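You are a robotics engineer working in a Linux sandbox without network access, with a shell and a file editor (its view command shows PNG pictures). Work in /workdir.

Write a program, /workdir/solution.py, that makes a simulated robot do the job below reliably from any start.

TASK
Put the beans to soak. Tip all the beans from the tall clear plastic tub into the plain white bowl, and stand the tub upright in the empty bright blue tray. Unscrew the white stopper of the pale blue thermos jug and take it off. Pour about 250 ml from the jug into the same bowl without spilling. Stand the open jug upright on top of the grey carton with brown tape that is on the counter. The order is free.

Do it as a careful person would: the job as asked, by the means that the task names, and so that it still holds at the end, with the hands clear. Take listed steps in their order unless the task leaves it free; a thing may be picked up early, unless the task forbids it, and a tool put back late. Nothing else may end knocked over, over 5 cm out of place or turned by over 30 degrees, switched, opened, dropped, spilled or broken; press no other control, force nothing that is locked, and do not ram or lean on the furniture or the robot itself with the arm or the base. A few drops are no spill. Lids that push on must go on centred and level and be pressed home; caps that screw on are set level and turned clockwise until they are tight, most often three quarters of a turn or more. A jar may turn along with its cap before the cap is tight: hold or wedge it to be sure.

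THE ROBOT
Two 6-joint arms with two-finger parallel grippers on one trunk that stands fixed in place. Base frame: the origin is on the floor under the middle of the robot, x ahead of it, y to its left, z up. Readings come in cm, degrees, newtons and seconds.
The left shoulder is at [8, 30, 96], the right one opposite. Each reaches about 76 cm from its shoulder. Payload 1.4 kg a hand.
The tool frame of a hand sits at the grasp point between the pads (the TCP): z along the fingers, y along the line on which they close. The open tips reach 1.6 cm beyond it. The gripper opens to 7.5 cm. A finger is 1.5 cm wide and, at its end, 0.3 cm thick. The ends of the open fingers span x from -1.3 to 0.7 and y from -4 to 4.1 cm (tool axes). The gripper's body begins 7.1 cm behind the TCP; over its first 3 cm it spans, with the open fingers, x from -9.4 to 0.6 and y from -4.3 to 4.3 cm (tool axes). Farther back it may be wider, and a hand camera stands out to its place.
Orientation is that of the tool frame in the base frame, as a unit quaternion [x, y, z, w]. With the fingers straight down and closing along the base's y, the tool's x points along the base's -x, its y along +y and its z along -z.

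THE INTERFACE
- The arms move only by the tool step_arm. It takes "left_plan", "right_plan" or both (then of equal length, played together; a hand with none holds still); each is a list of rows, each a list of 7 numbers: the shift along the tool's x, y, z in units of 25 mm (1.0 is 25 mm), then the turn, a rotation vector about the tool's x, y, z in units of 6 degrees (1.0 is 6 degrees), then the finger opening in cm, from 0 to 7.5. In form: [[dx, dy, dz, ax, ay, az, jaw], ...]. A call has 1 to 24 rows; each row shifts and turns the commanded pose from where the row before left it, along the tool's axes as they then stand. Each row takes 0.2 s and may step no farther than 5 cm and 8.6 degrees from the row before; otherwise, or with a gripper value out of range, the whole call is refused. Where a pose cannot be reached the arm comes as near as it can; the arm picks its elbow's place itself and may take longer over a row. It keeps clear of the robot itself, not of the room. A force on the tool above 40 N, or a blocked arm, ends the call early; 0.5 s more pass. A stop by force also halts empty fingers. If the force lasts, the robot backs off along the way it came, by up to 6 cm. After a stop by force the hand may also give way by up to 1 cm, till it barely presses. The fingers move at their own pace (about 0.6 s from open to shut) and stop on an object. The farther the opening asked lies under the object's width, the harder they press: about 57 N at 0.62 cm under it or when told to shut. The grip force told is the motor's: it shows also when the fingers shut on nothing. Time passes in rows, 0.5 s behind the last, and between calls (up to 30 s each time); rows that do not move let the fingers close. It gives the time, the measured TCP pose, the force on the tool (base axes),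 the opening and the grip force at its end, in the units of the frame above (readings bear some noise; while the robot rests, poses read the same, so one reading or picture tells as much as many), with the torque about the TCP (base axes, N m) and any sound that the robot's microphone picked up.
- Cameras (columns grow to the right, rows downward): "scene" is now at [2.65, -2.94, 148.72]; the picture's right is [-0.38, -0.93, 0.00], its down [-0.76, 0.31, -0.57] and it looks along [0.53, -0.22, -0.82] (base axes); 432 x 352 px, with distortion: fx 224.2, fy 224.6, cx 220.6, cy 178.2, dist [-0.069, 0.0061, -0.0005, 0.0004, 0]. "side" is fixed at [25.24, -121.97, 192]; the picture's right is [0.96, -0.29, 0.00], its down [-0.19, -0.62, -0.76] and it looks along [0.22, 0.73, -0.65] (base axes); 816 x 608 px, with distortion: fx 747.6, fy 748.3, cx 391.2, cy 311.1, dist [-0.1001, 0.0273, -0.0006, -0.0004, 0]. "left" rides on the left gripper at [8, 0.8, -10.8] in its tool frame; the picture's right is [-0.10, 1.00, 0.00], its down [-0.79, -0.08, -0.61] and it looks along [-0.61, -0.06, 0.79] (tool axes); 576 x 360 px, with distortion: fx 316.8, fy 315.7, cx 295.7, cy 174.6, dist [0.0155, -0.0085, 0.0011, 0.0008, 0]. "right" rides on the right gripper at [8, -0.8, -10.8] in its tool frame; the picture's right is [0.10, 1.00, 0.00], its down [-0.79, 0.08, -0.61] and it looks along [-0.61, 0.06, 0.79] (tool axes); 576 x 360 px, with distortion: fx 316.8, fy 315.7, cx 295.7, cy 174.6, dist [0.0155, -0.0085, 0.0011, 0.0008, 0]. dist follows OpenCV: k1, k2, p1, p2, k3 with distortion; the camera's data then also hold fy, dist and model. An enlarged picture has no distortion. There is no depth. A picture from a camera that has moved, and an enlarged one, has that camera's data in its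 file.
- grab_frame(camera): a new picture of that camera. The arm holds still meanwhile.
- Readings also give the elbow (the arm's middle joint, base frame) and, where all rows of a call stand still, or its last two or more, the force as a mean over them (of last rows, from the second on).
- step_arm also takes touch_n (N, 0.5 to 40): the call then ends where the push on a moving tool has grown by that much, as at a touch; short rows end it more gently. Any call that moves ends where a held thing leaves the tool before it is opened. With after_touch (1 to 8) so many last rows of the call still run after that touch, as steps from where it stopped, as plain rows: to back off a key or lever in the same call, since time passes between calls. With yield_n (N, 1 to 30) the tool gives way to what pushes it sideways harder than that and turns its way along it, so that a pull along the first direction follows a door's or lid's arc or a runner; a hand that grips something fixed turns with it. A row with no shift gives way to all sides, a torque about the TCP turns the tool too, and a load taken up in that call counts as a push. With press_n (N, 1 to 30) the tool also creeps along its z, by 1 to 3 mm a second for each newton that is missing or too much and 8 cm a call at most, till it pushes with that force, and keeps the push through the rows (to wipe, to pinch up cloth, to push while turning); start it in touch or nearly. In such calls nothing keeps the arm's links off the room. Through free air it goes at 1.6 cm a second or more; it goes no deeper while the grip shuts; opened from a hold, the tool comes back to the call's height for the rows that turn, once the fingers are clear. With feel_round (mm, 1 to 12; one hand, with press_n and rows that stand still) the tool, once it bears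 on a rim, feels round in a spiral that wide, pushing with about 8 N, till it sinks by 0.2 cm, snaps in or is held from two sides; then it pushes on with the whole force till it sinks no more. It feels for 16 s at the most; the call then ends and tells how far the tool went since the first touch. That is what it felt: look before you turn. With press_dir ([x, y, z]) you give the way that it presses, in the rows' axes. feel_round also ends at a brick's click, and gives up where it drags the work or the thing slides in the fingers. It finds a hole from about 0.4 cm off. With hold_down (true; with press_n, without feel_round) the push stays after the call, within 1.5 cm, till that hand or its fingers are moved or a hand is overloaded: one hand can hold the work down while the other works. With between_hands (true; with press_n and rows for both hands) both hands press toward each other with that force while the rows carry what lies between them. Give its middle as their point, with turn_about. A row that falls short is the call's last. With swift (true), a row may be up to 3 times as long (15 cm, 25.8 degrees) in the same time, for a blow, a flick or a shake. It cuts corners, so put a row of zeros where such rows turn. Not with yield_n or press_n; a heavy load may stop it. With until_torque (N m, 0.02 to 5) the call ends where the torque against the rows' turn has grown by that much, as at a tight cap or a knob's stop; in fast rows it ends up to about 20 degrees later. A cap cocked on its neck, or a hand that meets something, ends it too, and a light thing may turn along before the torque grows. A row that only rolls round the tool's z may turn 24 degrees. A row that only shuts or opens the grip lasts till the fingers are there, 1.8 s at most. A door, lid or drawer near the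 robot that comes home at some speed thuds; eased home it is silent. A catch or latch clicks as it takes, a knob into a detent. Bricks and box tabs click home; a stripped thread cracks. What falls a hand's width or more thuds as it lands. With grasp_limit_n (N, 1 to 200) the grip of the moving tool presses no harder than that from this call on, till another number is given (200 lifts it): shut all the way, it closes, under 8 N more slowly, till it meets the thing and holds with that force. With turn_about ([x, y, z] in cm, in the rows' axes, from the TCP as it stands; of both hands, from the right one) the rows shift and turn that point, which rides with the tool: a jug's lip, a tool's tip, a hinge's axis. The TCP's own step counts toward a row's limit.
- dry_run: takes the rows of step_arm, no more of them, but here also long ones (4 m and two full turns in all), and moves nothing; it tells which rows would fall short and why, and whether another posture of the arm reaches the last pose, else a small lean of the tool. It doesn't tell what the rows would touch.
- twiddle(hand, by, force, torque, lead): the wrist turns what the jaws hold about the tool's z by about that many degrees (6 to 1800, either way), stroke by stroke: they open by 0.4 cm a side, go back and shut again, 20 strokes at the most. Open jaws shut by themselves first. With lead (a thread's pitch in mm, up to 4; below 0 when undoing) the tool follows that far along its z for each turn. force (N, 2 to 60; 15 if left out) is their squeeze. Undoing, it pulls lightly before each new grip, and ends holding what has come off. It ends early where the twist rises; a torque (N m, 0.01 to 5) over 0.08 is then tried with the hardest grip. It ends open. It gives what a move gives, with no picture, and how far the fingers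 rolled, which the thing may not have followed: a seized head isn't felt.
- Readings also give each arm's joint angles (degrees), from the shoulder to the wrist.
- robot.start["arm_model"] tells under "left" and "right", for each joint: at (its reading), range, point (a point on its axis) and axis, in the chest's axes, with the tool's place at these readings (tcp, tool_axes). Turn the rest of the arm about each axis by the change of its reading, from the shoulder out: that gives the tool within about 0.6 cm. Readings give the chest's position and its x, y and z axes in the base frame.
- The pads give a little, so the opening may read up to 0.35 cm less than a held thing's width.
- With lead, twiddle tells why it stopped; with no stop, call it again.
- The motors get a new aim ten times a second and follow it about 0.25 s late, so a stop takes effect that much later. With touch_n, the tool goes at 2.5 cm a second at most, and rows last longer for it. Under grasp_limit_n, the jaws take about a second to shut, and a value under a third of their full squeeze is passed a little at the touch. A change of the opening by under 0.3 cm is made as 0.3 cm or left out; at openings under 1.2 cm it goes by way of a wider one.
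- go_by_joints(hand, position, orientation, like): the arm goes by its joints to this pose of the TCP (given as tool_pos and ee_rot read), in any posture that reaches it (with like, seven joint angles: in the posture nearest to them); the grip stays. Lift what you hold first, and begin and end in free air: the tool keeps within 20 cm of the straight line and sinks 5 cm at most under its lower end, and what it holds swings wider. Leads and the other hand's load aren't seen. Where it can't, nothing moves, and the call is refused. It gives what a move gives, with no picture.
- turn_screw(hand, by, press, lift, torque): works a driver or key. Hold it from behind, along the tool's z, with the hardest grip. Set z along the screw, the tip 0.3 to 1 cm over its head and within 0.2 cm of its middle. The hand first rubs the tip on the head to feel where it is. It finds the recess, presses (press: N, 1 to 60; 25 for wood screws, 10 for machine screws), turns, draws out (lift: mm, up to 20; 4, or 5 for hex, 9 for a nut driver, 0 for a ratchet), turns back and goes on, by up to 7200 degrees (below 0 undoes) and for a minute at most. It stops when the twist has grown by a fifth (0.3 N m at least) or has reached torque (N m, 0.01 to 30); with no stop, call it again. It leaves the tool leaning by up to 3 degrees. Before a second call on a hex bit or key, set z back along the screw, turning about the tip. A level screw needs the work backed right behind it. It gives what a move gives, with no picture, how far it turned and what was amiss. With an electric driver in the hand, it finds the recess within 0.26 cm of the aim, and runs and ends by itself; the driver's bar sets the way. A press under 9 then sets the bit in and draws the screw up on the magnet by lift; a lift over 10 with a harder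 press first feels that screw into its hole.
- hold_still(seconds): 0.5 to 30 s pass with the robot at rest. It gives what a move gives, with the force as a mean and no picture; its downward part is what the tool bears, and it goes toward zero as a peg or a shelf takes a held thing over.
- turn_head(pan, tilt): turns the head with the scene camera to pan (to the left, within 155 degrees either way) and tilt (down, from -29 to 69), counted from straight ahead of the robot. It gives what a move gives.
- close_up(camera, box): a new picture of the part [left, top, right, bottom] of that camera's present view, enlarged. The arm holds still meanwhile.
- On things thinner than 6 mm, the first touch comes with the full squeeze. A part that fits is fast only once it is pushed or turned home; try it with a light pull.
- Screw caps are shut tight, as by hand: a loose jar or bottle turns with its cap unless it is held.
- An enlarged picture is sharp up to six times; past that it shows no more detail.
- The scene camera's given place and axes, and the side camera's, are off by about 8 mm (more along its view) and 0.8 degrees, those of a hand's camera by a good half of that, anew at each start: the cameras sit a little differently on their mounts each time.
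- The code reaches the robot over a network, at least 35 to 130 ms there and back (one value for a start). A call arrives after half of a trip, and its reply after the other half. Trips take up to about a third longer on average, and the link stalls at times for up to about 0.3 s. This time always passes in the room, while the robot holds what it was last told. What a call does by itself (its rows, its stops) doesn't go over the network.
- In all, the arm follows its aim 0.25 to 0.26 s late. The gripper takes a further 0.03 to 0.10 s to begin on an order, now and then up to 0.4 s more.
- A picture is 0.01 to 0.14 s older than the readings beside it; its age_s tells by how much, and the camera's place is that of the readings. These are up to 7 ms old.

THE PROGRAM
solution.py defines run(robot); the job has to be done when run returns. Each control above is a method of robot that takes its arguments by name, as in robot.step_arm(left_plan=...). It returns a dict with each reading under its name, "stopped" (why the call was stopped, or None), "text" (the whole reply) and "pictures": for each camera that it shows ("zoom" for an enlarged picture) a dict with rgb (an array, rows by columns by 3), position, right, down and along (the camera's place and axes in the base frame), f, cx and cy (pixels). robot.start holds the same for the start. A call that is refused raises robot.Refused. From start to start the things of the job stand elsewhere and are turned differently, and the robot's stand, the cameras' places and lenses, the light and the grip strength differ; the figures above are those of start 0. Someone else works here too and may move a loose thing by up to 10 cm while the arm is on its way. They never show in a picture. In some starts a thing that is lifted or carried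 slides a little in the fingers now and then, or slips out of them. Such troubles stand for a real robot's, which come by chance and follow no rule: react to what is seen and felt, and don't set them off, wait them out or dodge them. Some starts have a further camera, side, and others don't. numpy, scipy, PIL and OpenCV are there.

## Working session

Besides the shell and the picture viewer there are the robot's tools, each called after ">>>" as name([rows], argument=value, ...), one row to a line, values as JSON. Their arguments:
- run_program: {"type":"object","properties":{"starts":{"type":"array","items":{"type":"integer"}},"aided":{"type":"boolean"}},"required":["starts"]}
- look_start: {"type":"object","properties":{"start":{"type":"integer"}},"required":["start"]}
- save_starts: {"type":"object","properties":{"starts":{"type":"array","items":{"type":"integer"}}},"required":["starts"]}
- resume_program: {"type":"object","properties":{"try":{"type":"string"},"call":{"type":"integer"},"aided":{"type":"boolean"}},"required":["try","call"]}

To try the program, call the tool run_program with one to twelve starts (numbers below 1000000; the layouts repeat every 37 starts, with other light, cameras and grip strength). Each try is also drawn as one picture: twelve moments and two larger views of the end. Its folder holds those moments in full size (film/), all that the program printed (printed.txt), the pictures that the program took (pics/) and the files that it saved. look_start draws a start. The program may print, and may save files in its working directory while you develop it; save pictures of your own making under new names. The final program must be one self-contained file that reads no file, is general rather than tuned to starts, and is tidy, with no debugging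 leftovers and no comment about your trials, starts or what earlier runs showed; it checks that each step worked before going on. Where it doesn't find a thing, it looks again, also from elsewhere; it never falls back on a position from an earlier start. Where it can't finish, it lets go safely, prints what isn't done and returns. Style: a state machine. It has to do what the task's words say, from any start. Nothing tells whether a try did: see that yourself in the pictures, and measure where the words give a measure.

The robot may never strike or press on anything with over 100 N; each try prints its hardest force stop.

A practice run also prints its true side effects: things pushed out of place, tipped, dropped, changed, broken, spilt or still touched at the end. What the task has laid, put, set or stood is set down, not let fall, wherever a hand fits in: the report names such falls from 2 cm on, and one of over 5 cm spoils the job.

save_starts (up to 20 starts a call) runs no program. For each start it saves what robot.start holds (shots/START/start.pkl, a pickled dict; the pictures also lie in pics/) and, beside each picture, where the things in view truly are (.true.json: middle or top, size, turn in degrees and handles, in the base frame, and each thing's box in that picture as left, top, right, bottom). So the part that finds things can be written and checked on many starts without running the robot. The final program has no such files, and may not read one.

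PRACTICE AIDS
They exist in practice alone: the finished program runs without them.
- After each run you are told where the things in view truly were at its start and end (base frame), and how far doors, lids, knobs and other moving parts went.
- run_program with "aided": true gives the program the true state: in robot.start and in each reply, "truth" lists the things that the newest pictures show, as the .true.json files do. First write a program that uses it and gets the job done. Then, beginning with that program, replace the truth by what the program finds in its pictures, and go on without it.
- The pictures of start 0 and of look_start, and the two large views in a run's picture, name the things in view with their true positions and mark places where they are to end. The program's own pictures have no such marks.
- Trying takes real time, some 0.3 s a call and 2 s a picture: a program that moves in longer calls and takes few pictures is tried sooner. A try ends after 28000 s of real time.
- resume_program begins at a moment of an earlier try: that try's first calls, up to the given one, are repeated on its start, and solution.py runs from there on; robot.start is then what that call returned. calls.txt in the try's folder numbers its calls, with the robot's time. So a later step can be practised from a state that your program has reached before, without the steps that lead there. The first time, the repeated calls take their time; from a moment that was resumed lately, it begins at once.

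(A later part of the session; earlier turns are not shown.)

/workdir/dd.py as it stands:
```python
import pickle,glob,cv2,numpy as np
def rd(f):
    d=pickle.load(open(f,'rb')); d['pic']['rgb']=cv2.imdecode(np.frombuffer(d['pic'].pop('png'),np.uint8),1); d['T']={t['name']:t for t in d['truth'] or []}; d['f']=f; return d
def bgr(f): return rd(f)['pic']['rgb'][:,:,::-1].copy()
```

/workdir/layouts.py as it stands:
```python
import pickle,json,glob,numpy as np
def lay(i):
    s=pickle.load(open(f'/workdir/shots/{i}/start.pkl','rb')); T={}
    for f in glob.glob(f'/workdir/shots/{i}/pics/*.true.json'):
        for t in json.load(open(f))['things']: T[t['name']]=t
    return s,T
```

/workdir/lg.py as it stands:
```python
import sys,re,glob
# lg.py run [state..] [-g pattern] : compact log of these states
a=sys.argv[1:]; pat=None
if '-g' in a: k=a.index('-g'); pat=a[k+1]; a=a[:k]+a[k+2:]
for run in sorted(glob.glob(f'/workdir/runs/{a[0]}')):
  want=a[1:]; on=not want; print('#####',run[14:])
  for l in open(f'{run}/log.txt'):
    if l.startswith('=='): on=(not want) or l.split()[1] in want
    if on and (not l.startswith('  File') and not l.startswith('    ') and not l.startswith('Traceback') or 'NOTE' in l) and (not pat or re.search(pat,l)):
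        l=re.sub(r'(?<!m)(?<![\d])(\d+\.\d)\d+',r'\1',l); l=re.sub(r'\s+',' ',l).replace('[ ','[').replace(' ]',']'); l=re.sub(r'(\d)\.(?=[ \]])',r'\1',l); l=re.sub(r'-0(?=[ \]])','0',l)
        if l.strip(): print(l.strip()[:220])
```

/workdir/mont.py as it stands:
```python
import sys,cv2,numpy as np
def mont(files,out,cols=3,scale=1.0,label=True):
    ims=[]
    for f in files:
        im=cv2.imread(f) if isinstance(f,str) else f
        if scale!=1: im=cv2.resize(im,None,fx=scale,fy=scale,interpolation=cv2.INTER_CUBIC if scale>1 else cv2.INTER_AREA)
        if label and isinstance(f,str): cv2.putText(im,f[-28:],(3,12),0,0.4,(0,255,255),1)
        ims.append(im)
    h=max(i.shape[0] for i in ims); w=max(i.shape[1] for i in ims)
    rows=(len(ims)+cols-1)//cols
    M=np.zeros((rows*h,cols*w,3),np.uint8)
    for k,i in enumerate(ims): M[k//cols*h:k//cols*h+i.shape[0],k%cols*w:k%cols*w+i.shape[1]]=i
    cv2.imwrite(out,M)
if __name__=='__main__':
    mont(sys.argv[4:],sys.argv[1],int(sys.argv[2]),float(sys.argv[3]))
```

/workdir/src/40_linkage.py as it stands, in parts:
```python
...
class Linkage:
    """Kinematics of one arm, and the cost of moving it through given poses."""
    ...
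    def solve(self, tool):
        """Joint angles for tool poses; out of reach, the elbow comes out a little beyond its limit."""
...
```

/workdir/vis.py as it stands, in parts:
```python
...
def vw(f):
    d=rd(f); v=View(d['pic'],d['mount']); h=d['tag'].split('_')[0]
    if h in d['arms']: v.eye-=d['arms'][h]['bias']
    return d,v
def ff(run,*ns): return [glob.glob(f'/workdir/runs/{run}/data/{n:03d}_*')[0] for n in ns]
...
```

>>> run_program(starts=[97,70,58,17,32,11,7,60,72,34], aided=true)

```text
start 97: the program ran to its end; ended at 153 s after 98 calls; force stops 0; side effects: none; picture: runs/036_start97/film.png
truly, at the start (base frame, cm): bean tub middle [35.4, -20.2, 90.5], turned -104.0 degrees; noodle bowl middle [52.8, -15.3, 89.2], turned -3.0 degrees; blue tray top [79.4, -7.0, 85.3], turned -170.0 degrees; thermos jug middle [40.6, 28.9, 97.1], turned 153.0 degrees; spare straw carton middle [70.8, 27.7, 89.5], turned -81.0 degrees; tool drawer middle [50.6, -33.8, 70.4], slid to 0.0 (shut 0.0, open 33.0); kettle switch middle [61.6, -40.2, 88.8], turned to 0.0 degrees (shut 0.0, open 14.0); thermos stopper middle [43.2, 27.5, 109.3], turned 153.0 degrees; stock drawer middle [50.6, 22.7, 70.4], slid to 0.0 (shut 0.0, open 33.0); kettle middle [71.5, -41.3, 96.4], turned -110.0 degrees; kettle base middle [72.6, -38.3, 86.1], turned -110.0 degrees; kettle lid middle [72.5, -38.7, 106.5], turned to -0.0 degrees (shut 0.0, open 82.0); sponge middle [62.0, 73.0, 86.6]
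truly, at the end (base frame, cm): bean tub middle [74.8, 0.0, 90.8], turned -46.0 degrees; noodle bowl middle [52.8, -15.3, 89.2], turned -3.0 degrees; blue tray top [79.4, -7.0, 85.3], turned -170.0 degrees; thermos jug middle [40.6, 28.9, 97.1], turned 153.0 degrees; spare straw carton middle [70.8, 27.7, 89.5], turned -81.0 degrees; thermos stopper middle [43.2, 27.5, 109.3], turned 153.0 degrees
truly, parts that move: tool drawer slides from 0 (shut) to 330 (open) mm: 0 at the start, 0 to 0 on the way, 0 at the end; kettle switch turns from 0 (shut) to 14 (open) degrees: 0 at the start, 0 to 0 on the way, 0 at the end; stock drawer slides from 0 (shut) to 330 (open) mm: 0 at the start, 0 to 0 on the way, 0 at the end; kettle lid turns from 0 (shut) to 82 (open) degrees: -0 at the start, -0 to -0 on the way, -0 at the end

start 70: the program ran to its end; ended at 146 s after 94 calls; force stops 0; side effects: none; picture: runs/036_start70/film.png
truly, at the start (base frame, cm): bean tub middle [43.6, -52.7, 90.5], turned 173.0 degrees; noodle bowl middle [42.6, -18.5, 89.2], turned -144.0 degrees; blue tray top [82.0, -13.3, 85.3], turned 87.0 degrees; thermos jug middle [42.0, 11.8, 97.1], turned -101.0 degrees; spare straw carton middle [69.6, 29.2, 89.5], turned 168.0 degrees; thermos stopper middle [42.6, 14.7, 109.3], turned -101.0 degrees; stock drawer middle [50.6, 12.7, 70.4], slid to 0.0 (shut 0.0, open 33.0); tool drawer middle [50.6, -43.8, 70.4], slid to 0.0 (shut 0.0, open 33.0); kettle switch middle [61.6, -50.2, 88.8], turned to 0.0 degrees (shut 0.0, open 14.0); sponge middle [62.0, 63.0, 86.6]
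truly, at the end (base frame, cm): bean tub middle [75.5, -15.0, 90.8], turned -111.0 degrees; noodle bowl middle [42.6, -18.5, 89.2], turned -144.0 degrees; blue tray top [81.9, -13.3, 85.3], turned 87.0 degrees; thermos jug middle [42.0, 11.8, 97.1], turned -101.0 degrees; spare straw carton middle [69.6, 29.2, 89.5], turned 168.0 degrees; large preserved egg middle [48.8, 80.4, 92.5], turned -95.0 degrees
truly, parts that move: stock drawer slides from 0 (shut) to 330 (open) mm: 0 at the start, 0 to 0 on the way, 0 at the end; tool drawer slides from 0 (shut) to 330 (open) mm: 0 at the start, 0 to 0 on the way, 0 at the end; kettle switch turns from 0 (shut) to 14 (open) degrees: 0 at the start, 0 to 0 on the way, 0 at the end; kettle lid turns from 0 (shut) to 82 (open) degrees: -0 at the start, -0 to -0 on the way, -0 at the end

start 58: the program ran to its end; ended at 155 s after 96 calls; force stops 0; side effects: none; picture: runs/036_start58/film.png
truly, at the start (base frame, cm): bean tub middle [48.6, -14.5, 90.5], turned -82.0 degrees; noodle bowl middle [49.5, 12.1, 89.2], turned 180.0 degrees; blue tray top [84.1, 17.5, 85.3], turned -174.0 degrees; thermos jug middle [45.5, 47.9, 97.1], turned -65.0 degrees; spare straw carton middle [70.1, 53.8, 89.5], turned 105.0 degrees; kettle switch middle [61.6, -20.2, 88.8], turned to 0.0 degrees (shut 0.0, open 14.0); stock drawer middle [50.6, 42.7, 70.4], slid to 0.0 (shut 0.0, open 33.0); tool drawer middle [50.6, -13.8, 70.4], slid to 0.0 (shut 0.0, open 33.0); thermos stopper middle [44.3, 50.6, 109.3], turned -65.0 degrees; kettle middle [71.5, -21.3, 96.4], turned -110.0 degrees; kettle base middle [72.6, -18.3, 86.1], turned -110.0 degrees; kettle lid middle [72.5, -18.7, 106.5], turned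 to -0.0 degrees (shut 0.0, open 82.0)
truly, at the end (base frame, cm): bean tub middle [80.2, 23.1, 90.8], turned -51.0 degrees; noodle bowl middle [49.5, 12.1, 89.2], turned 180.0 degrees; blue tray top [83.9, 17.5, 85.3], turned -174.0 degrees; thermos jug middle [45.5, 47.9, 97.1], turned -65.0 degrees; spare straw carton middle [70.1, 53.8, 89.5], turned 105.0 degrees; thermos stopper middle [44.3, 50.6, 109.3], turned -65.0 degrees
truly, parts that move: kettle switch turns from 0 (shut) to 14 (open) degrees: 0 at the start, 0 to 0 on the way, 0 at the end; stock drawer slides from 0 (shut) to 330 (open) mm: 0 at the start, 0 to 0 on the way, 0 at the end; tool drawer slides from 0 (shut) to 330 (open) mm: 0 at the start, 0 to 0 on the way, 0 at the end; kettle lid turns from 0 (shut) to 82 (open) degrees: -0 at the start, -0 to -0 on the way, -0 at the end

start 17: the program ran to its end; ended at 146 s after 88 calls; force stops 0; side effects: none; picture: runs/036_start17/film.png
truly, at the start (base frame, cm): bean tub middle [45.0, -43.6, 90.5], turned 33.0 degrees; noodle bowl middle [51.3, -24.3, 89.2], turned 90.0 degrees; blue tray top [78.8, -17.4, 85.3], turned 95.0 degrees; thermos jug middle [53.3, 8.9, 97.1], turned -91.0 degrees; spare straw carton middle [78.6, 10.6, 89.5], turned -172.0 degrees; stock drawer middle [50.6, 12.7, 70.4], slid to 0.0 (shut 0.0, open 33.0); tool drawer middle [50.6, -43.8, 70.4], slid to 0.0 (shut 0.0, open 33.0); thermos stopper middle [53.4, 11.9, 109.3], turned -91.0 degrees; kettle switch middle [61.6, -50.2, 88.8], turned to 0.0 degrees (shut 0.0, open 14.0); sponge middle [62.0, 63.0, 86.6]; kettle middle [71.5, -51.3, 96.4], turned -110.0 degrees; kettle base middle [72.6, -48.3, 86.1], turned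 -110.0 degrees
truly, at the end (base frame, cm): bean tub middle [74.1, -12.3, 90.8], turned 78.0 degrees; noodle bowl middle [51.3, -24.3, 89.2], turned 90.0 degrees; blue tray top [78.8, -17.4, 85.3], turned 95.0 degrees; thermos jug middle [53.3, 8.9, 97.1], turned -91.0 degrees; spare straw carton middle [78.6, 10.6, 89.5], turned -172.0 degrees; large preserved egg middle [48.8, 80.4, 92.5], turned -95.0 degrees; wiping cloth middle [38.1, 91.6, 86.5], its own corners [[35.0, 88.1, 85.3], [29.4, 96.3, 86.4], [40.9, 103.8, 86.6], [39.4, 84.0, 87.4]], 48% lying open
truly, parts that move: stock drawer slides from 0 (shut) to 330 (open) mm: 0 at the start, 0 to 0 on the way, 0 at the end; tool drawer slides from 0 (shut) to 330 (open) mm: 0 at the start, 0 to 0 on the way, 0 at the end; kettle switch turns from 0 (shut) to 14 (open) degrees: 0 at the start, 0 to 0 on the way, 0 at the end; kettle lid turns from 0 (shut) to 82 (open) degrees: -0 at the start, -0 to -0 on the way, -0 at the end

start 32: the program ran to its end; ended at 156 s after 93 calls; force stops 0; side effects: none; picture: runs/036_start32/film.png
truly, at the start (base frame, cm): bean tub middle [51.4, -59.9, 90.5], turned -103.0 degrees; noodle bowl middle [55.6, -36.4, 89.2], turned 88.0 degrees; blue tray top [79.0, -39.0, 85.3], turned 0.0 degrees; thermos jug middle [37.2, -12.3, 97.1], turned 75.0 degrees; spare straw carton middle [69.4, 8.5, 89.5], turned -89.0 degrees; bag drawer middle [50.7, 44.0, 70.5], slid to 0.0 (shut 0.0, open 33.0); sponge middle [62.0, 43.0, 86.6]; large preserved egg middle [48.8, 60.4, 92.5], turned -95.0 degrees; small preserved egg middle [53.7, 61.7, 87.2], turned 90.0 degrees; tool drawer middle [50.6, -63.8, 70.4], slid to 0.0 (shut 0.0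, open 33.0); delivery note middle [50.8, 65.7, 85.0], its own corners [[44.6, 72.7, 85.0], [44.6, 58.7, 85.0], [57.1, 58.7, 85.1], [57.1, 72.7, 85.0]], 100% lying open; small preserved egg middle [48.5, 66.8, 87.2], turned 89.0 degrees; wiping cloth middle [38.1, 71.6, 86.5], its own corners [[35.0, 68.1, 85.3], [29.4, 76.3, 86.4], [40.9, 83.8, 86.6], [39.4, 64.0, 87.4]], 48% lying open; kettle switch middle [61.6, -70.2, 88.8], turned to 0.0 degrees (shut 0.0, open 14.0); small preserved egg middle [48.4, 71.7, 87.2], turned -90.0 degrees; small egg box lid middle [51.1, 71.5, 89.3], turned to -0.0 degrees (shut 0.0, open 170.0)
truly, at the end (base frame, cm): bean tub middle [79.4, -48.1, 90.8], turned -65.0 degrees; noodle bowl middle [55.6, -36.4, 89.2], turned 88.0 degrees; blue tray top [79.0, -39.0, 85.3], turned 0.0 degrees; thermos jug middle [37.2, -12.3, 97.1], turned 75.0 degrees; spare straw carton middle [69.4, 8.5, 89.5], turned -89.0 degrees; wiping cloth middle [38.1, 71.6, 86.5], its own corners [[35.0, 68.1, 85.3], [29.4, 76.3, 86.4], [40.9, 83.8, 86.6], [39.4, 64.0, 87.4]], 48% lying open; large preserved egg middle [48.8, 60.4, 92.5], turned -95.0 degrees; small preserved egg middle [48.5, 66.8, 87.2], turned 89.0 degrees; large egg box lid middle [52.6, 70.9, 94.8], turned to -0.0 degrees (shut 0.0, open 170.0); small preserved egg middle [48.4, 71.7, 87.2], turned -90.0 degrees; small egg box lid middle [51.1, 71.5, 89.3], turned to -0.0 degrees (shut 0.0, open 170.0); small preserved egg middle [48.3, 76.7, 87.2], turned 88.0 degrees
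truly, parts that move: bag drawer slides from 0 (shut) to 330 (open) mm: 0 at the start, 0 to 0 on the way, 0 at the end; tool drawer slides from 0 (shut) to 330 (open) mm: 0 at the start, 0 to 0 on the way, 0 at the end; kettle switch turns from 0 (shut) to 14 (open) degrees: 0 at the start, 0 to 0 on the way, 0 at the end; small egg box lid turns from 0 (shut) to 170 (open) degrees: -0 at the start, -0 to -0 on the way, -0 at the end; large egg box lid turns from 0 (shut) to 170 (open) degrees: -0 at the start, -0 to -0 on the way, -0 at the end; kettle lid turns from 0 (shut) to 82 (open) degrees: -0 at the start, -0 to -0 on the way, -0 at the end; stock drawer slides from 0 (shut) to 330 (open) mm: 0 at the start, 0 to 0 on the way, 0 at the end

start 11: the program ran to its end; ended at 142 s after 86 calls; force stops 0; side effects: none; picture: runs/036_start11/film.png
truly, at the start (base frame, cm): bean tub middle [41.9, -42.1, 90.5], turned -65.0 degrees; noodle bowl middle [53.6, -13.3, 89.2], turned -9.0 degrees; blue tray top [79.0, -9.0, 85.3], turned 0.0 degrees; thermos jug middle [47.6, 19.7, 97.1], turned 70.0 degrees; spare straw carton middle [69.1, 24.3, 89.5], turned -84.0 degrees; stock drawer middle [50.6, 22.7, 70.4], slid to 0.0 (shut 0.0, open 33.0); thermos stopper middle [46.6, 16.9, 109.3], turned 70.0 degrees; kettle switch middle [61.6, -40.2, 88.8], turned to 0.0 degrees (shut 0.0, open 14.0); tool drawer middle [50.6, -33.8, 70.4], slid to 0.0 (shut 0.0, open 33.0); kettle middle [71.5, -41.3, 96.4], turned -110.0 degrees; kettle base middle [72.6, -38.3, 86.1], turned -110.0 degrees
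truly, at the end (base frame, cm): bean tub middle [78.0, -18.4, 90.8], turned 47.0 degrees; noodle bowl middle [53.6, -13.3, 89.2], turned -9.0 degrees; blue tray top [78.8, -9.1, 85.3], turned -1.0 degrees; thermos jug middle [47.9, 20.4, 97.1], turned 70.0 degrees; spare straw carton middle [69.1, 24.3, 89.5], turned -84.0 degrees
truly, parts that move: stock drawer slides from 0 (shut) to 330 (open) mm: 0 at the start, 0 to 0 on the way, 0 at the end; kettle switch turns from 0 (shut) to 14 (open) degrees: 0 at the start, 0 to 0 on the way, 0 at the end; tool drawer slides from 0 (shut) to 330 (open) mm: 0 at the start, 0 to 0 on the way, 0 at the end; kettle lid turns from 0 (shut) to 82 (open) degrees: -0 at the start, -0 to -0 on the way, -0 at the end

start 7: the program ran to its end; ended at 207 s after 153 calls; force stops 2, the hardest at 40 N; side effects: bean tub is still touched; picture: runs/036_start7/film.png
truly, at the start (base frame, cm): bean tub middle [44.5, -52.6, 90.5], turned -109.0 degrees; noodle bowl middle [49.5, -20.1, 89.2], turned 57.0 degrees; blue tray top [87.2, -15.1, 85.3], turned 80.0 degrees; thermos jug middle [37.4, 10.2, 97.1], turned 169.0 degrees; spare straw carton middle [79.5, 11.7, 89.5], turned -2.0 degrees; stock drawer middle [50.6, 12.7, 70.4], slid to 0.0 (shut 0.0, open 33.0); thermos stopper middle [40.3, 9.7, 109.3], turned 169.0 degrees; tool drawer middle [50.6, -43.8, 70.4], slid to 0.0 (shut 0.0, open 33.0); kettle switch middle [61.6, -50.2, 88.8], turned to 0.0 degrees (shut 0.0, open 14.0); sponge middle [62.0, 63.0, 86.6]; kettle middle [71.5, -51.3, 96.4], turned -110.0 degrees; kettle base middle [72.6, -48.3, 86.1], turned -110.0 degrees
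truly, at the end (base frame, cm): bean tub middle [78.1, -12.8, 90.9], turned -24.0 degrees; noodle bowl middle [49.5, -20.1, 89.2], turned 57.0 degrees; blue tray top [87.2, -15.1, 85.3], turned 80.0 degrees; thermos jug middle [37.4, 10.2, 97.1], turned 169.0 degrees; spare straw carton middle [79.5, 11.7, 89.5], turned -2.0 degrees; blue tray middle [87.2, -15.1, 88.7], turned 80.0 degrees; kettle base middle [72.6, -48.3, 86.1], turned -110.0 degrees; kettle middle [71.5, -51.3, 96.4], turned -110.0 degrees; kettle lid middle [72.5, -48.7, 106.5], turned to -0.0 degrees (shut 0.0, open 82.0); yellow duster middle [104.6, -40.0, 87.1], its own corners [[99.3, -36.5, 85.2], [105.5, -42.1, 85.3], [114.0, -40.0, 85.7], [100.4, -43.5, 87.5]], 30% lying open; kettle switch middle [61.6, -50.2, 88.8], turned to 0.0 degrees (shut 0.0, open 14.0); large preserved egg middle [48.8, 80.4, 92.5], turned -95.0 degrees; stock drawer middle [50.6, 12.7, 70.4], slid to 0.0 (shut 0.0, open 33.0); wiping cloth middle [38.1, 91.6, 86.5], its own corners [[35.0, 88.1, 85.3], [29.4, 96.3, 86.4], [40.9, 103.8, 86.6], [39.4, 84.0, 87.4]], 48% lying open
truly, parts that move: stock drawer slides from 0 (shut) to 330 (open) mm: 0 at the start, 0 to 0 on the way, 0 at the end; tool drawer slides from 0 (shut) to 330 (open) mm: 0 at the start, 0 to 0 on the way, 0 at the end; kettle switch turns from 0 (shut) to 14 (open) degrees: 0 at the start, 0 to 0 on the way, 0 at the end; kettle lid turns from 0 (shut) to 82 (open) degrees: -0 at the start, -0 to -0 on the way, -0 at the end
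place_tub: the right arm was stopped (right hand): the force on the tool passed its limit at 40 N (the readings are from after the stop); the commanded pose is now the measured one
place_tub: the tub sticks between the fingers
place_tub: the right arm was stopped (right hand): the force on the tool passed its limit at 40 N (the readings are from after the stop); the commanded pose is now the measured one
let_go: no clear way for the right arm
let_go: no clear way for the right arm
let_go: no clear way for the right arm
let_go: no clear way for the right arm
let_go: no clear way for the right arm
let_go: no clear way for the right arm
let_go: no clear way for the right arm
let_go: no clear way for the right arm
Not done: the tub does not stand in the tray

start 60: the simulator could not run this start; take another

start 72: the program ran to its end; ended at 154 s after 97 calls; force stops 0; side effects: none; picture: runs/036_start72/film.png
truly, at the start (base frame, cm): bean tub middle [54.6, -28.8, 90.5], turned -77.0 degrees; noodle bowl middle [45.1, -5.4, 89.2], turned 37.0 degrees; blue tray top [79.0, 1.0, 85.3], turned 0.0 degrees; thermos jug middle [49.2, 33.4, 97.1], turned -36.0 degrees; spare straw carton middle [80.8, 30.7, 89.5], turned 10.0 degrees; tool drawer middle [50.6, -23.8, 70.4], slid to 0.0 (shut 0.0, open 33.0); kettle switch middle [61.6, -30.2, 88.8], turned to 0.0 degrees (shut 0.0, open 14.0); stock drawer middle [50.6, 32.7, 70.4], slid to 0.0 (shut 0.0, open 33.0); thermos stopper middle [46.8, 35.1, 109.3], turned -36.0 degrees; kettle middle [71.5, -31.3, 96.4], turned -110.0 degrees; kettle base middle [72.6, -28.3, 86.1], turned -110.0 degrees; kettle lid middle [72.5, -28.7, 106.5], turned to -0.0 degrees (shut 0.0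, open 82.0)
truly, at the end (base frame, cm): bean tub middle [74.1, -4.6, 90.8], turned -4.0 degrees; noodle bowl middle [45.1, -5.4, 89.2], turned 37.0 degrees; blue tray top [78.0, 0.7, 85.3], turned 0.0 degrees; thermos jug middle [49.2, 33.4, 97.1], turned -36.0 degrees; spare straw carton middle [80.8, 30.7, 89.5], turned 10.0 degrees; thermos stopper middle [46.8, 35.1, 109.3], turned -36.0 degrees
truly, parts that move: tool drawer slides from 0 (shut) to 330 (open) mm: 0 at the start, 0 to 0 on the way, 0 at the end; kettle switch turns from 0 (shut) to 14 (open) degrees: 0 at the start, 0 to 0 on the way, 0 at the end; stock drawer slides from 0 (shut) to 330 (open) mm: 0 at the start, 0 to 0 on the way, 0 at the end; kettle lid turns from 0 (shut) to 82 (open) degrees: -0 at the start, -0 to -0 on the way, -0 at the end

start 34: the program ran to its end; ended at 148 s after 93 calls; force stops 0; side effects: none; picture: runs/036_start34/film.png
truly, at the start (base frame, cm): bean tub middle [51.6, -62.3, 90.5], turned 72.0 degrees; noodle bowl middle [51.7, -31.6, 89.2], turned 153.0 degrees; blue tray top [82.6, -22.0, 85.3], turned 14.0 degrees; thermos jug middle [37.8, -3.6, 97.1], turned 69.0 degrees; spare straw carton middle [69.6, 10.8, 89.5], turned 88.0 degrees; sponge middle [62.0, 53.0, 86.6]; bag drawer middle [50.7, 54.0, 70.5], slid to 0.0 (shut 0.0, open 33.0); tool drawer middle [50.6, -53.8, 70.4], slid to 0.0 (shut 0.0, open 33.0); stock drawer middle [50.6, 2.7, 70.4], slid to 0.0 (shut 0.0, open 33.0); kettle switch middle [61.6, -60.2, 88.8], turned to 0.0 degrees (shut 0.0, open 14.0); large preserved egg middle [48.8, 70.4, 92.5], turned -95.0 degrees; thermos stopper middle [36.8, -6.4, 109.3], turned 69.0 degrees
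truly, at the end (base frame, cm): bean tub middle [79.8, -18.4, 90.8], turned 108.0 degrees; noodle bowl middle [51.7, -31.6, 89.2], turned 153.0 degrees; blue tray top [82.6, -22.0, 85.3], turned 14.0 degrees; thermos jug middle [37.8, -3.6, 97.1], turned 69.0 degrees; spare straw carton middle [69.6, 10.8, 89.5], turned 88.0 degrees; wiping cloth middle [38.1, 81.6, 86.5], its own corners [[35.0, 78.1, 85.3], [29.4, 86.3, 86.4], [40.9, 93.8, 86.6], [39.4, 74.0, 87.4]], 48% lying open; large preserved egg middle [48.8, 70.4, 92.5], turned -95.0 degrees; large preserved egg middle [49.3, 75.8, 92.5], turned 85.0 degrees; large preserved egg middle [49.7, 81.2, 92.5], turned -96.0 degrees; large egg box lid middle [52.6, 80.9, 94.8], turned to -0.0 degrees (shut 0.0, open 170.0); small preserved egg middle [48.4, 81.7, 87.2], turned -90.0 degrees
truly, parts that move: bag drawer slides from 0 (shut) to 330 (open) mm: 0 at the start, 0 to 0 on the way, 0 at the end; tool drawer slides from 0 (shut) to 330 (open) mm: 0 at the start, 0 to 0 on the way, 0 at the end; stock drawer slides from 0 (shut) to 330 (open) mm: 0 at the start, 0 to 0 on the way, 0 at the end; kettle switch turns from 0 (shut) to 14 (open) degrees: 0 at the start, 0 to 0 on the way, 0 at the end; large egg box lid turns from 0 (shut) to 170 (open) degrees: -0 at the start, -0 to -0 on the way, -0 at the end; kettle lid turns from 0 (shut) to 82 (open) degrees: -0 at the start, -0 to -0 on the way, -0 at the end
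```

```bash
cd /workdir && python lg.py 036_start7 take_tub tip_beans check_beans place_tub recover let_go | cut -c1-200 | head -90
```

```text
##### 036_start7
== take_tub 27 t30 real 86
#24 inspect tub m0.96 [45 -52.4 85.1] y126 t0.4 guess [-0.1 0.1 0.1] t0.0 true [44.5 -52.6 85] y-109 t0
#25 inspect tub m0.76 [47.8 -55.3 82.2] y130 t2.5 guess [-3.3 3.1 -2.8] t0.0 true [44.5 -52.6 85] y-109 t0
standing tub [45.1 -52.5 85] 126
[31 44] r travel at [41.4 -44 94.4] err [-0.2 0.1 -0.1] [0 0 0] W 0.0 op 7.5 F 0
#26 inspect tub m0.23 [45 -52.5 85] y128 t0.8 guess [-0.1 0 0] t0.0 true [44.5 -52.6 85] y-109 t0
#28 inspect tub m0.19 [39.1 -67.8 83.3] y117 t1.0 guess [0 -1.9 -1.7] t0.0 true [44.5 -52.6 85] y-109 t0
#29 inspect tub m0.22 [52.4 -41.3 84.3] y140 t1.3 guess [-3.2 3.7 -0.7] t0.0 true [44.5 -52.6 85] y-109 t0
#30 inspect tub m0.24 [46.6 -54.6 83] y130 t1.3 guess [-1.4 3.9 -2] t0.0 true [44.5 -52.6 85] y-109 t0
[36 44] r settle at [41.4 -44 94.4] err [-0.2 0.1 -0.1] [0 0 0] W 0.0 op 7.5 F 0
#31 sight tub m0.55 off [0.4 -0.9 0.9] rot [2 -2 0] bias [0 0 0] tub [44.5, -52.6, 90.5] y-109 t0
[38 50] r glide at [43.1 -47.2 92.5] err [0.1 0.1 0.5] [0 -1 0] W 0.0 op 7.5 F 0
[39 51] r settle at [42.7 -47.7 92.4] err [0 -0.1 0.1] [0 0 0] W 0.0 op 7.5 F 0
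#32 sight tub m0.62 off [0.3 -0.5 0.7] rot [1 -1 0] bias [-0.4 -0.4 0.6] tub [44.5, -52.6, 90.5] y-109 t0
[41 54] r glide at [44.7 -52.3 91.6] err [-0.3 0.1 -0.4] [0 1 0] W 0.0 op 7.5 F 0
[42 55] r settle at [44.9 -52.5 91.9] err [-0.1 0 -0.1] [0 0 0] W 0.0 op 7.5 F 0
#33 sight tub m0.64 off [0.1 -0.3 0] rot [0 -3 0] bias [-0.8 -0.9 1.2] tub [44.6, -52.7, 90.5] y-106 t1
[44 58] r set_jaw at [45.2 -52.3 91.9] err [-0.1 0 -0.1] [0 0 0] W 0.0 op 7.2 F 42
[45 59] r relax at [45.2 -52.2 91.9] err [0 0 0] [0 0 0] W 0.0 op 7.2 F 42
[50 63] r lift at [44.5 -52.8 96.1] err [-0.1 0.2 -0.8] [0 1 0] W 1.5 op 7.2 F 42
== tip_beans 50 t63 real 178
#34 sight tub m0.65 off [-0.3 0.1 -0.1] rot [0 -2 0] bias [-0.4 -0.5 1.3] tub [44.5, -52.7, 94.7] y-106 t2
[53 74] r travel at [50.5 -13.1 105.4] err [0.2 -0.2 -0.5] [-1 1 0] W 1.5 op 7.2 F 42
#35 sight tub m0.69 off [0 0 0] rot [0 -1 0] bias [-0.4 -0.5 1.3] tub [50.0, -13.3, 104.6] y-77 t33 stopper [40.3, 9.7, 109.3] y169 t0
[55 80] r travel at [50.3 -13 105.5] err [0.1 0 -0.4] [-1 1 0] W 1.5 op 7.2 F 42
#36 inspect bowl m0.75 [50.7 -20 84.8] y160 t1.3 guess [0.3 -0.2 -0.2] t0.0 true [49.5 -20.1 85] y57 t0
#38 inspect bowl m0.74 [50.7 -20 84.8] y160 t1.2 guess [0.3 -0.1 -0.2] t0.0 true [49.5 -20.1 85] y57 t0
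#39 inspect bowl m0.28 [58.6 -35.4 87.2] y153 t1.8 guess [-5.3 -2 2.2] t0.0 true [49.5 -20.1 85] y57 t0
#40 inspect bowl m0.35 [40.1 -16.9 81.4] y154 t1.5 guess [1.7 1.5 -3.6] t0.0 true [49.5 -20.1 85] y57 t0
[62 83] r settle at [50.3 -13 106] err [0 0 0] [0 0 0] W 1.5 op 7.2 F 42
[65 97] r follow at [50 -17.9 104.6] err [-0.3 0.2 1.2] [0 -2 0] W 1.5 op 7.2 F 40
[66 102] r follow at [50.1 -17.9 104.6] err [-0.2 0.2 1.2] [1 -2 0] W 1.5 op 7.2 F 41
[67 103] r glide at [50 -17.9 106.7] err [-0.3 0.2 0.3] [0 -1 0] W 0.3 op 7.2 F 40
[68 108] r follow at [50.1 -13.2 109.7] err [-0.2 -0.2 0.8] [1 -1 -1] W 0.3 op 7.2 F 39
== check_beans 68 t108 real 311
[69 113] r travel at [35.9 -9.2 108.9] err [0 -0.3 0.4] [1 0 0] W 0.3 op 7.2 F 40
#41 sight tub m0.62 off [0.1 0 0.3] rot [0 0 0] bias [-0.4 -0.5 1.3] tub [37.1, -10.3, 107.5] y-32 t37 stopper [40.3, 9.7, 109.3] y169 t0
#42 beans_in_tub False m0.58 tilt 120.0/120.4
== place_tub 71 t113 real 334
#43 inspect tray m0.85 [88.7 -15.2 85.2] y80 t1.3 guess [-0.1 0 0.2] t0.0 true [87.2 -15.1 85] y80 tNone
[74 123] r travel at [78.2 -16.9 104.2] err [-0.3 -0.1 1.9] [0 -2 0] W 0.3 op 7.2 F 39
[76 124] r settle at [78.5 -16.7 102.4] err [0 0 0.1] [0 0 0] W 0.3 op 7.2 F 40
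#44 sight tub m0.59 off [0.1 0.1 0] rot [0 -2 0] bias [-0.4 -0.5 1.3] tub [79.4, -16.8, 100.4] y-32 t24
#45 inspect tray m0.59 [88.9 -15.2 85] y79 t1.4 guess [0.2 0 0] t0.0 true [87.2 -15.1 85] y80 t0
#47 inspect tray m0.48 [85.8 -8.2 88.3] y91 t2.5 guess [-2.9 1.1 3.3] t0.0 true [87.2 -15.1 85] y80 t0
#48 inspect tray m0.58 [89.2 -15.2 84.9] y79 t1.4 guess [3.4 1.5 -0.1] t0.0 true [87.2 -15.1 85] y80 t0
#49 inspect tray m0.46 [79.2 -8.1 88.1] y91 t1.1 guess [1 1.1 3.1] t0.0 true [87.2 -15.1 85] y80 t0
[83 130] r glide at [79.3 -16.6 96.7] err [-0.2 0 0] [0 0 0] W 0.3 op 7.2 F 39
NOTE 86 go_by_joints stops so far: 1, the hardest at 40 N
NOTE 86 go_by_joints stopped (right hand): the force on the tool passed its limit at 40 N (the readings are from after the stop); the commanded pose is now the measured one
[86 133] r land at [79.8 -16.6 94.9] err [0 0 0] [0 0 0] W 0.3 op 7.2 F 40
!! SETBACK place_tub Setback('the right arm was stopped (right hand): the force on the tool passed its limit at 40 N (the readings are from after the stop); the commanded pose is now the measured one'
== recover 86 t133 real 385
NOTE 87 hold_still stops so far: 1, the hardest at 40 N
NOTE 88 hold_still stops so far: 1, the hardest at 40 N
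== place_tub 88 t136 real 391
#50 inspect tray m0.57 [88.6 -15.3 85.2] y79 t1.2 guess [-0.1 0 0.2] t0.0 true [87.2 -15.1 85] y80 t0
#52 inspect tray m0.60 [91 -15.3 83.7] y79 t2.2 guess [2.2 0 -1.3] t0.0 true [87.2 -15.1 85] y80 t0
#53 inspect tray m0.48 [85.9 -7.6 81.5] y91 t1.5 guess [1.6 0.1 -3.5] t0.0 true [87.2 -15.1 85] y80 t0
#54 inspect tray m0.41 [88.7 -1.9 87] y86 t2.0 guess [-1.6 -0.1 2] t0.0 true [87.2 -15.1 85] y80 t0
NOTE 94 step_arm stops so far: 1, the hardest at 40 N
[94 143] r travel at [77.6 -14.6 99.1] err [0 -0.2 -3.2] [-1 4 0] W 0.3 op 7.2 F 40
NOTE 95 go_by_joints stops so far: 1, the hardest at 40 N
NOTE 96 go_by_joints stops so far: 1, the hardest at 40 N
[96 145] r settle at [77.8 -14.4 100.2] err [0.3 0 -2.1] [-1 2 0] W 0.3 op 7.2 F 40
#55 sight tub m0.62 off [-0.1 0 0] rot [0 1 0] bias [-0.4 -0.5 1.3] tub [78.4, -14.6, 98.0] y-29 t18
#56 inspect tray m0.51 [88.8 -15.2 85.1] y80 t1.2 guess [0.1 0 0.1] t0.0 true [87.2 -15.1 85] y80 t0
#58 inspect tray m0.51 [86.3 -7.8 88.1] y87 t2.4 guess [-3.9 -0.1 3.1] t0.0 true [87.2 -15.1 85] y80 t0
#59 inspect tray m0.51 [88.6 -15.3 85.2] y79 t1.2 guess [-0.1 3 0.2] t0.0 true [87.2 -15.1 85] y80 t0
#60 inspect tray m0.46 [85.8 -7.8 81.5] y89 t1.3 guess [4.6 -0.1 -3.5] t0.0 true [87.2 -15.1 85] y80 t0
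NOTE 103 step_arm stops so far: 1, the hardest at 40 N
[103 151] r glide at [78.7 -14.1 96.5] err [0 0 -0.3] [0 0 0] W 0.3 op 7.2 F 40
NOTE 104 step_arm stops so far: 1, the hardest at 40 N
NOTE 105 go_by_joints stops so far: 1, the hardest at 40 N
NOTE 106 go_by_joints stops so far: 1, the hardest at 40 N
NOTE 107 step_arm stops so far: 1, the hardest at 40 N
NOTE 108 step_arm stops so far: 1, the hardest at 40 N
NOTE 109 step_arm stops so far: 1, the hardest at 40 N
NOTE 110 go_by_joints stops so far: 1, the hardest at 40 N
NOTE 111 go_by_joints stops so far: 1, the hardest at 40 N
[111 159] r land at [80 -13.9 93] err [0.1 0 0.1] [0 0 0] W 0.0 op 7.2 F 39
NOTE 112 go_by_joints stops so far: 1, the hardest at 40 N
[112 160] r relax at [80 -14 93.1] err [0 -0.1 0] [0 0 0] W 0.0 op 7.2 F 39
NOTE 113 step_arm stops so far: 1, the hardest at 40 N
[113 161] r release at [80 -13.9 93.1] err [0 0 0.1] [0 0 0] W 0.0 op 7.5 F 0
NOTE 114 step_arm stops so far: 1, the hardest at 40 N
[114 162] r glide at [80 -13.9 93.1] err [0 0 0.1] [0 0 0] W 0.0 op 7.5 F 0
NOTE 115 step_arm stops so far: 1, the hardest at 40 N
[115 163] r glide at [76.7 -14.8 93] err [0.1 -0.1 -1.1] [0 1 0] W 0.0 op 7.5 F 0
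```

View /workdir/runs/036_start7/film.png

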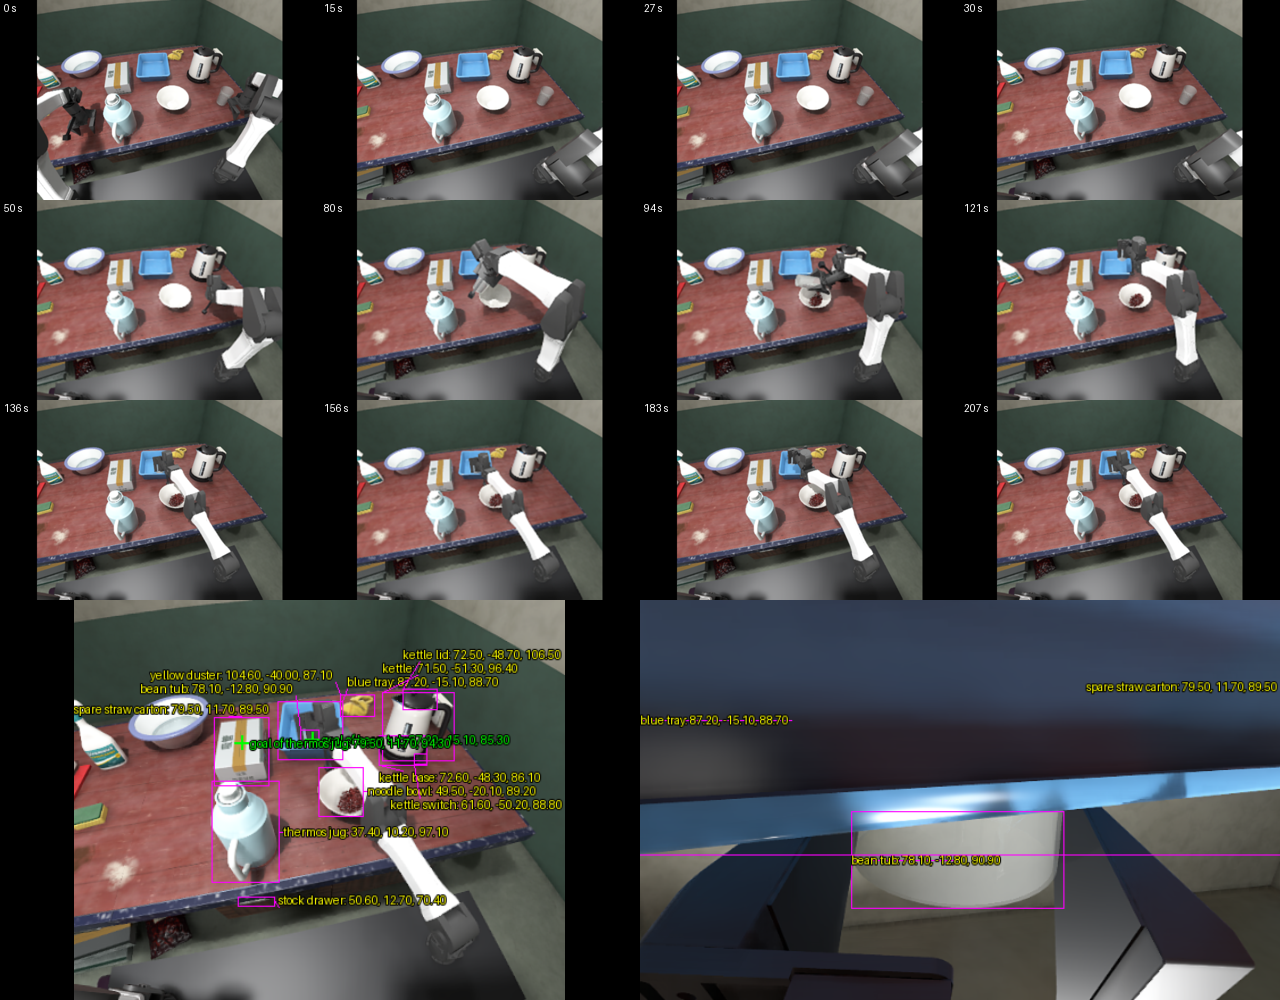

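```bash
cd /workdir && python lg.py 036_start7 place_tub recover let_go | grep -v "stops so far" | grep -v "inspect" | cut -c1-160 | sed -n 20,60p; ls runs/036_start7; sed -n 83,90p runs/036_start7/calls.txt | cut -c1-300; python - <<'EOF'
from vis import *
np.set_printoptions(precision=1)
for n in (44,55):
    d,v=vw(ff('036_start7',n)[0]); a=d['arms']['right']; arm=Linkage('right'); arm.root=arm.root-a['bias']
    print(arm.solve(a['pose']), a['bias'], d['things']['tray'])
EOF
```

```text
[115 163] r glide at [76.7 -14.8 93] err [0.1 -0.1 -1.1] [0 1 0] W 0.0 op 7.5 F 0
[116 165] r glide at [75.2 -15 98.9] err [0 0 -2.1] [0 2 0] W 0.0 op 7.5 F 0
[117 167] r set_jaw at [75.2 -15 99.1] err [0 0 -1.9] [0 2 0] W 0.0 op 7.3 F 40
!! SETBACK place_tub Setback('the tub sticks between the fingers')
== recover 117 t167 real 473
== place_tub 119 t169 real 477
[126 180] r travel at [77.8 -12.8 105.6] err [-0.4 -0.2 2.7] [1 -3 0] W 1.5 op 7.3 F 40
[127 181] r settle at [78.2 -12.6 103.2] err [0.1 -0.1 0.3] [0 -1 0] W 1.5 op 7.3 F 41
#66 sight tub m0.59 off [-0.5 0.1 -0.3] rot [-1 -8 0] bias [-0.4 -0.5 1.3] tub [80.7, -12.4, 100.1] y-28 t27
[134 187] r glide at [79.9 -12.2 98.8] err [-0.5 0 0.9] [0 -2 0] W 1.5 op 7.3 F 40
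NOTE 137 go_by_joints stopped (right hand): the force on the tool passed its limit at 40 N (the readings are from after the stop); the commanded pose is now the
[137 190] r land at [78.5 -12.6 94.1] err [0 0 0] [0 0 0] W 1.5 op 7.3 F 40
!! SETBACK place_tub Setback('the right arm was stopped (right hand): the force on the tool passed its limit at 40 N (the readings are from after the stop); the
== recover 137 t190 real 540
== let_go 139 t192 real 546
[139 192] r travel at [78.7 -12.5 94.7] err [0.1 0 0.6] [0 -1 0] W 1.5 op 7.3 F 41
!! SETBACK let_go Setback('no clear way for the right arm')
== recover 139 t192 real 546
== let_go 141 t194 real 551
[141 194] r travel at [78.6 -12.5 94.7] err [0.1 0 0.6] [0 -1 0] W 1.5 op 7.3 F 40
!! SETBACK let_go Setback('no clear way for the right arm')
== recover 141 t194 real 551
== let_go 143 t196 real 557
[143 196] r travel at [78.6 -12.5 94.7] err [0.1 0 0.6] [0 -1 0] W 1.5 op 7.3 F 40
!! SETBACK let_go Setback('no clear way for the right arm')
== recover 143 t196 real 557
== let_go 145 t198 real 562
[145 198] r travel at [78.6 -12.6 94.7] err [0.1 0 0.6] [0 -1 0] W 1.5 op 7.3 F 40
!! SETBACK let_go Setback('no clear way for the right arm')
== recover 145 t198 real 562
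== let_go 147 t201 real 568
[147 201] r travel at [78.6 -12.5 94.7] err [0.1 0 0.6] [0 -1 0] W 1.5 op 7.3 F 40
!! SETBACK let_go Setback('no clear way for the right arm')
== recover 147 t201 real 568
== let_go 149 t203 real 574
[149 203] r travel at [78.6 -12.6 94.7] err [0.1 0 0.6] [0 -1 0] W 1.5 op 7.3 F 40
!! SETBACK let_go Setback('no clear way for the right arm')
== recover 149 t203 real 574
== let_go 151 t205 real 580
[151 205] r travel at [78.6 -12.6 94.7] err [0.1 0 0.6] [0 -1 0] W 1.5 op 7.3 F 40
!! SETBACK let_go Setback('no clear way for the right arm')
calls.txt
data
film
film.png
log.txt
pics
printed.txt
solution.py
83 130.0 s step_arm
84 131.0 s step_arm
85 131.8 s go_by_joints
86 132.9 s go_by_joints
87 134.5 s hold_still
88 135.6 s hold_still
89 135.7 s close_up
90 136.2 s grab_frame
[ 10.   56.6  55.  -24.   90.    0.4] [-0.4 -0.5  1.3] (array([ 88.7, -15.2,  85. ]), 79.55690454319033)
[ 12.1  57.2  55.3 -21.4  90.3  -0.3] [-0.4 -0.5  1.3] (array([ 88.7, -15.2,  85. ]), 79.55690454319033)
```

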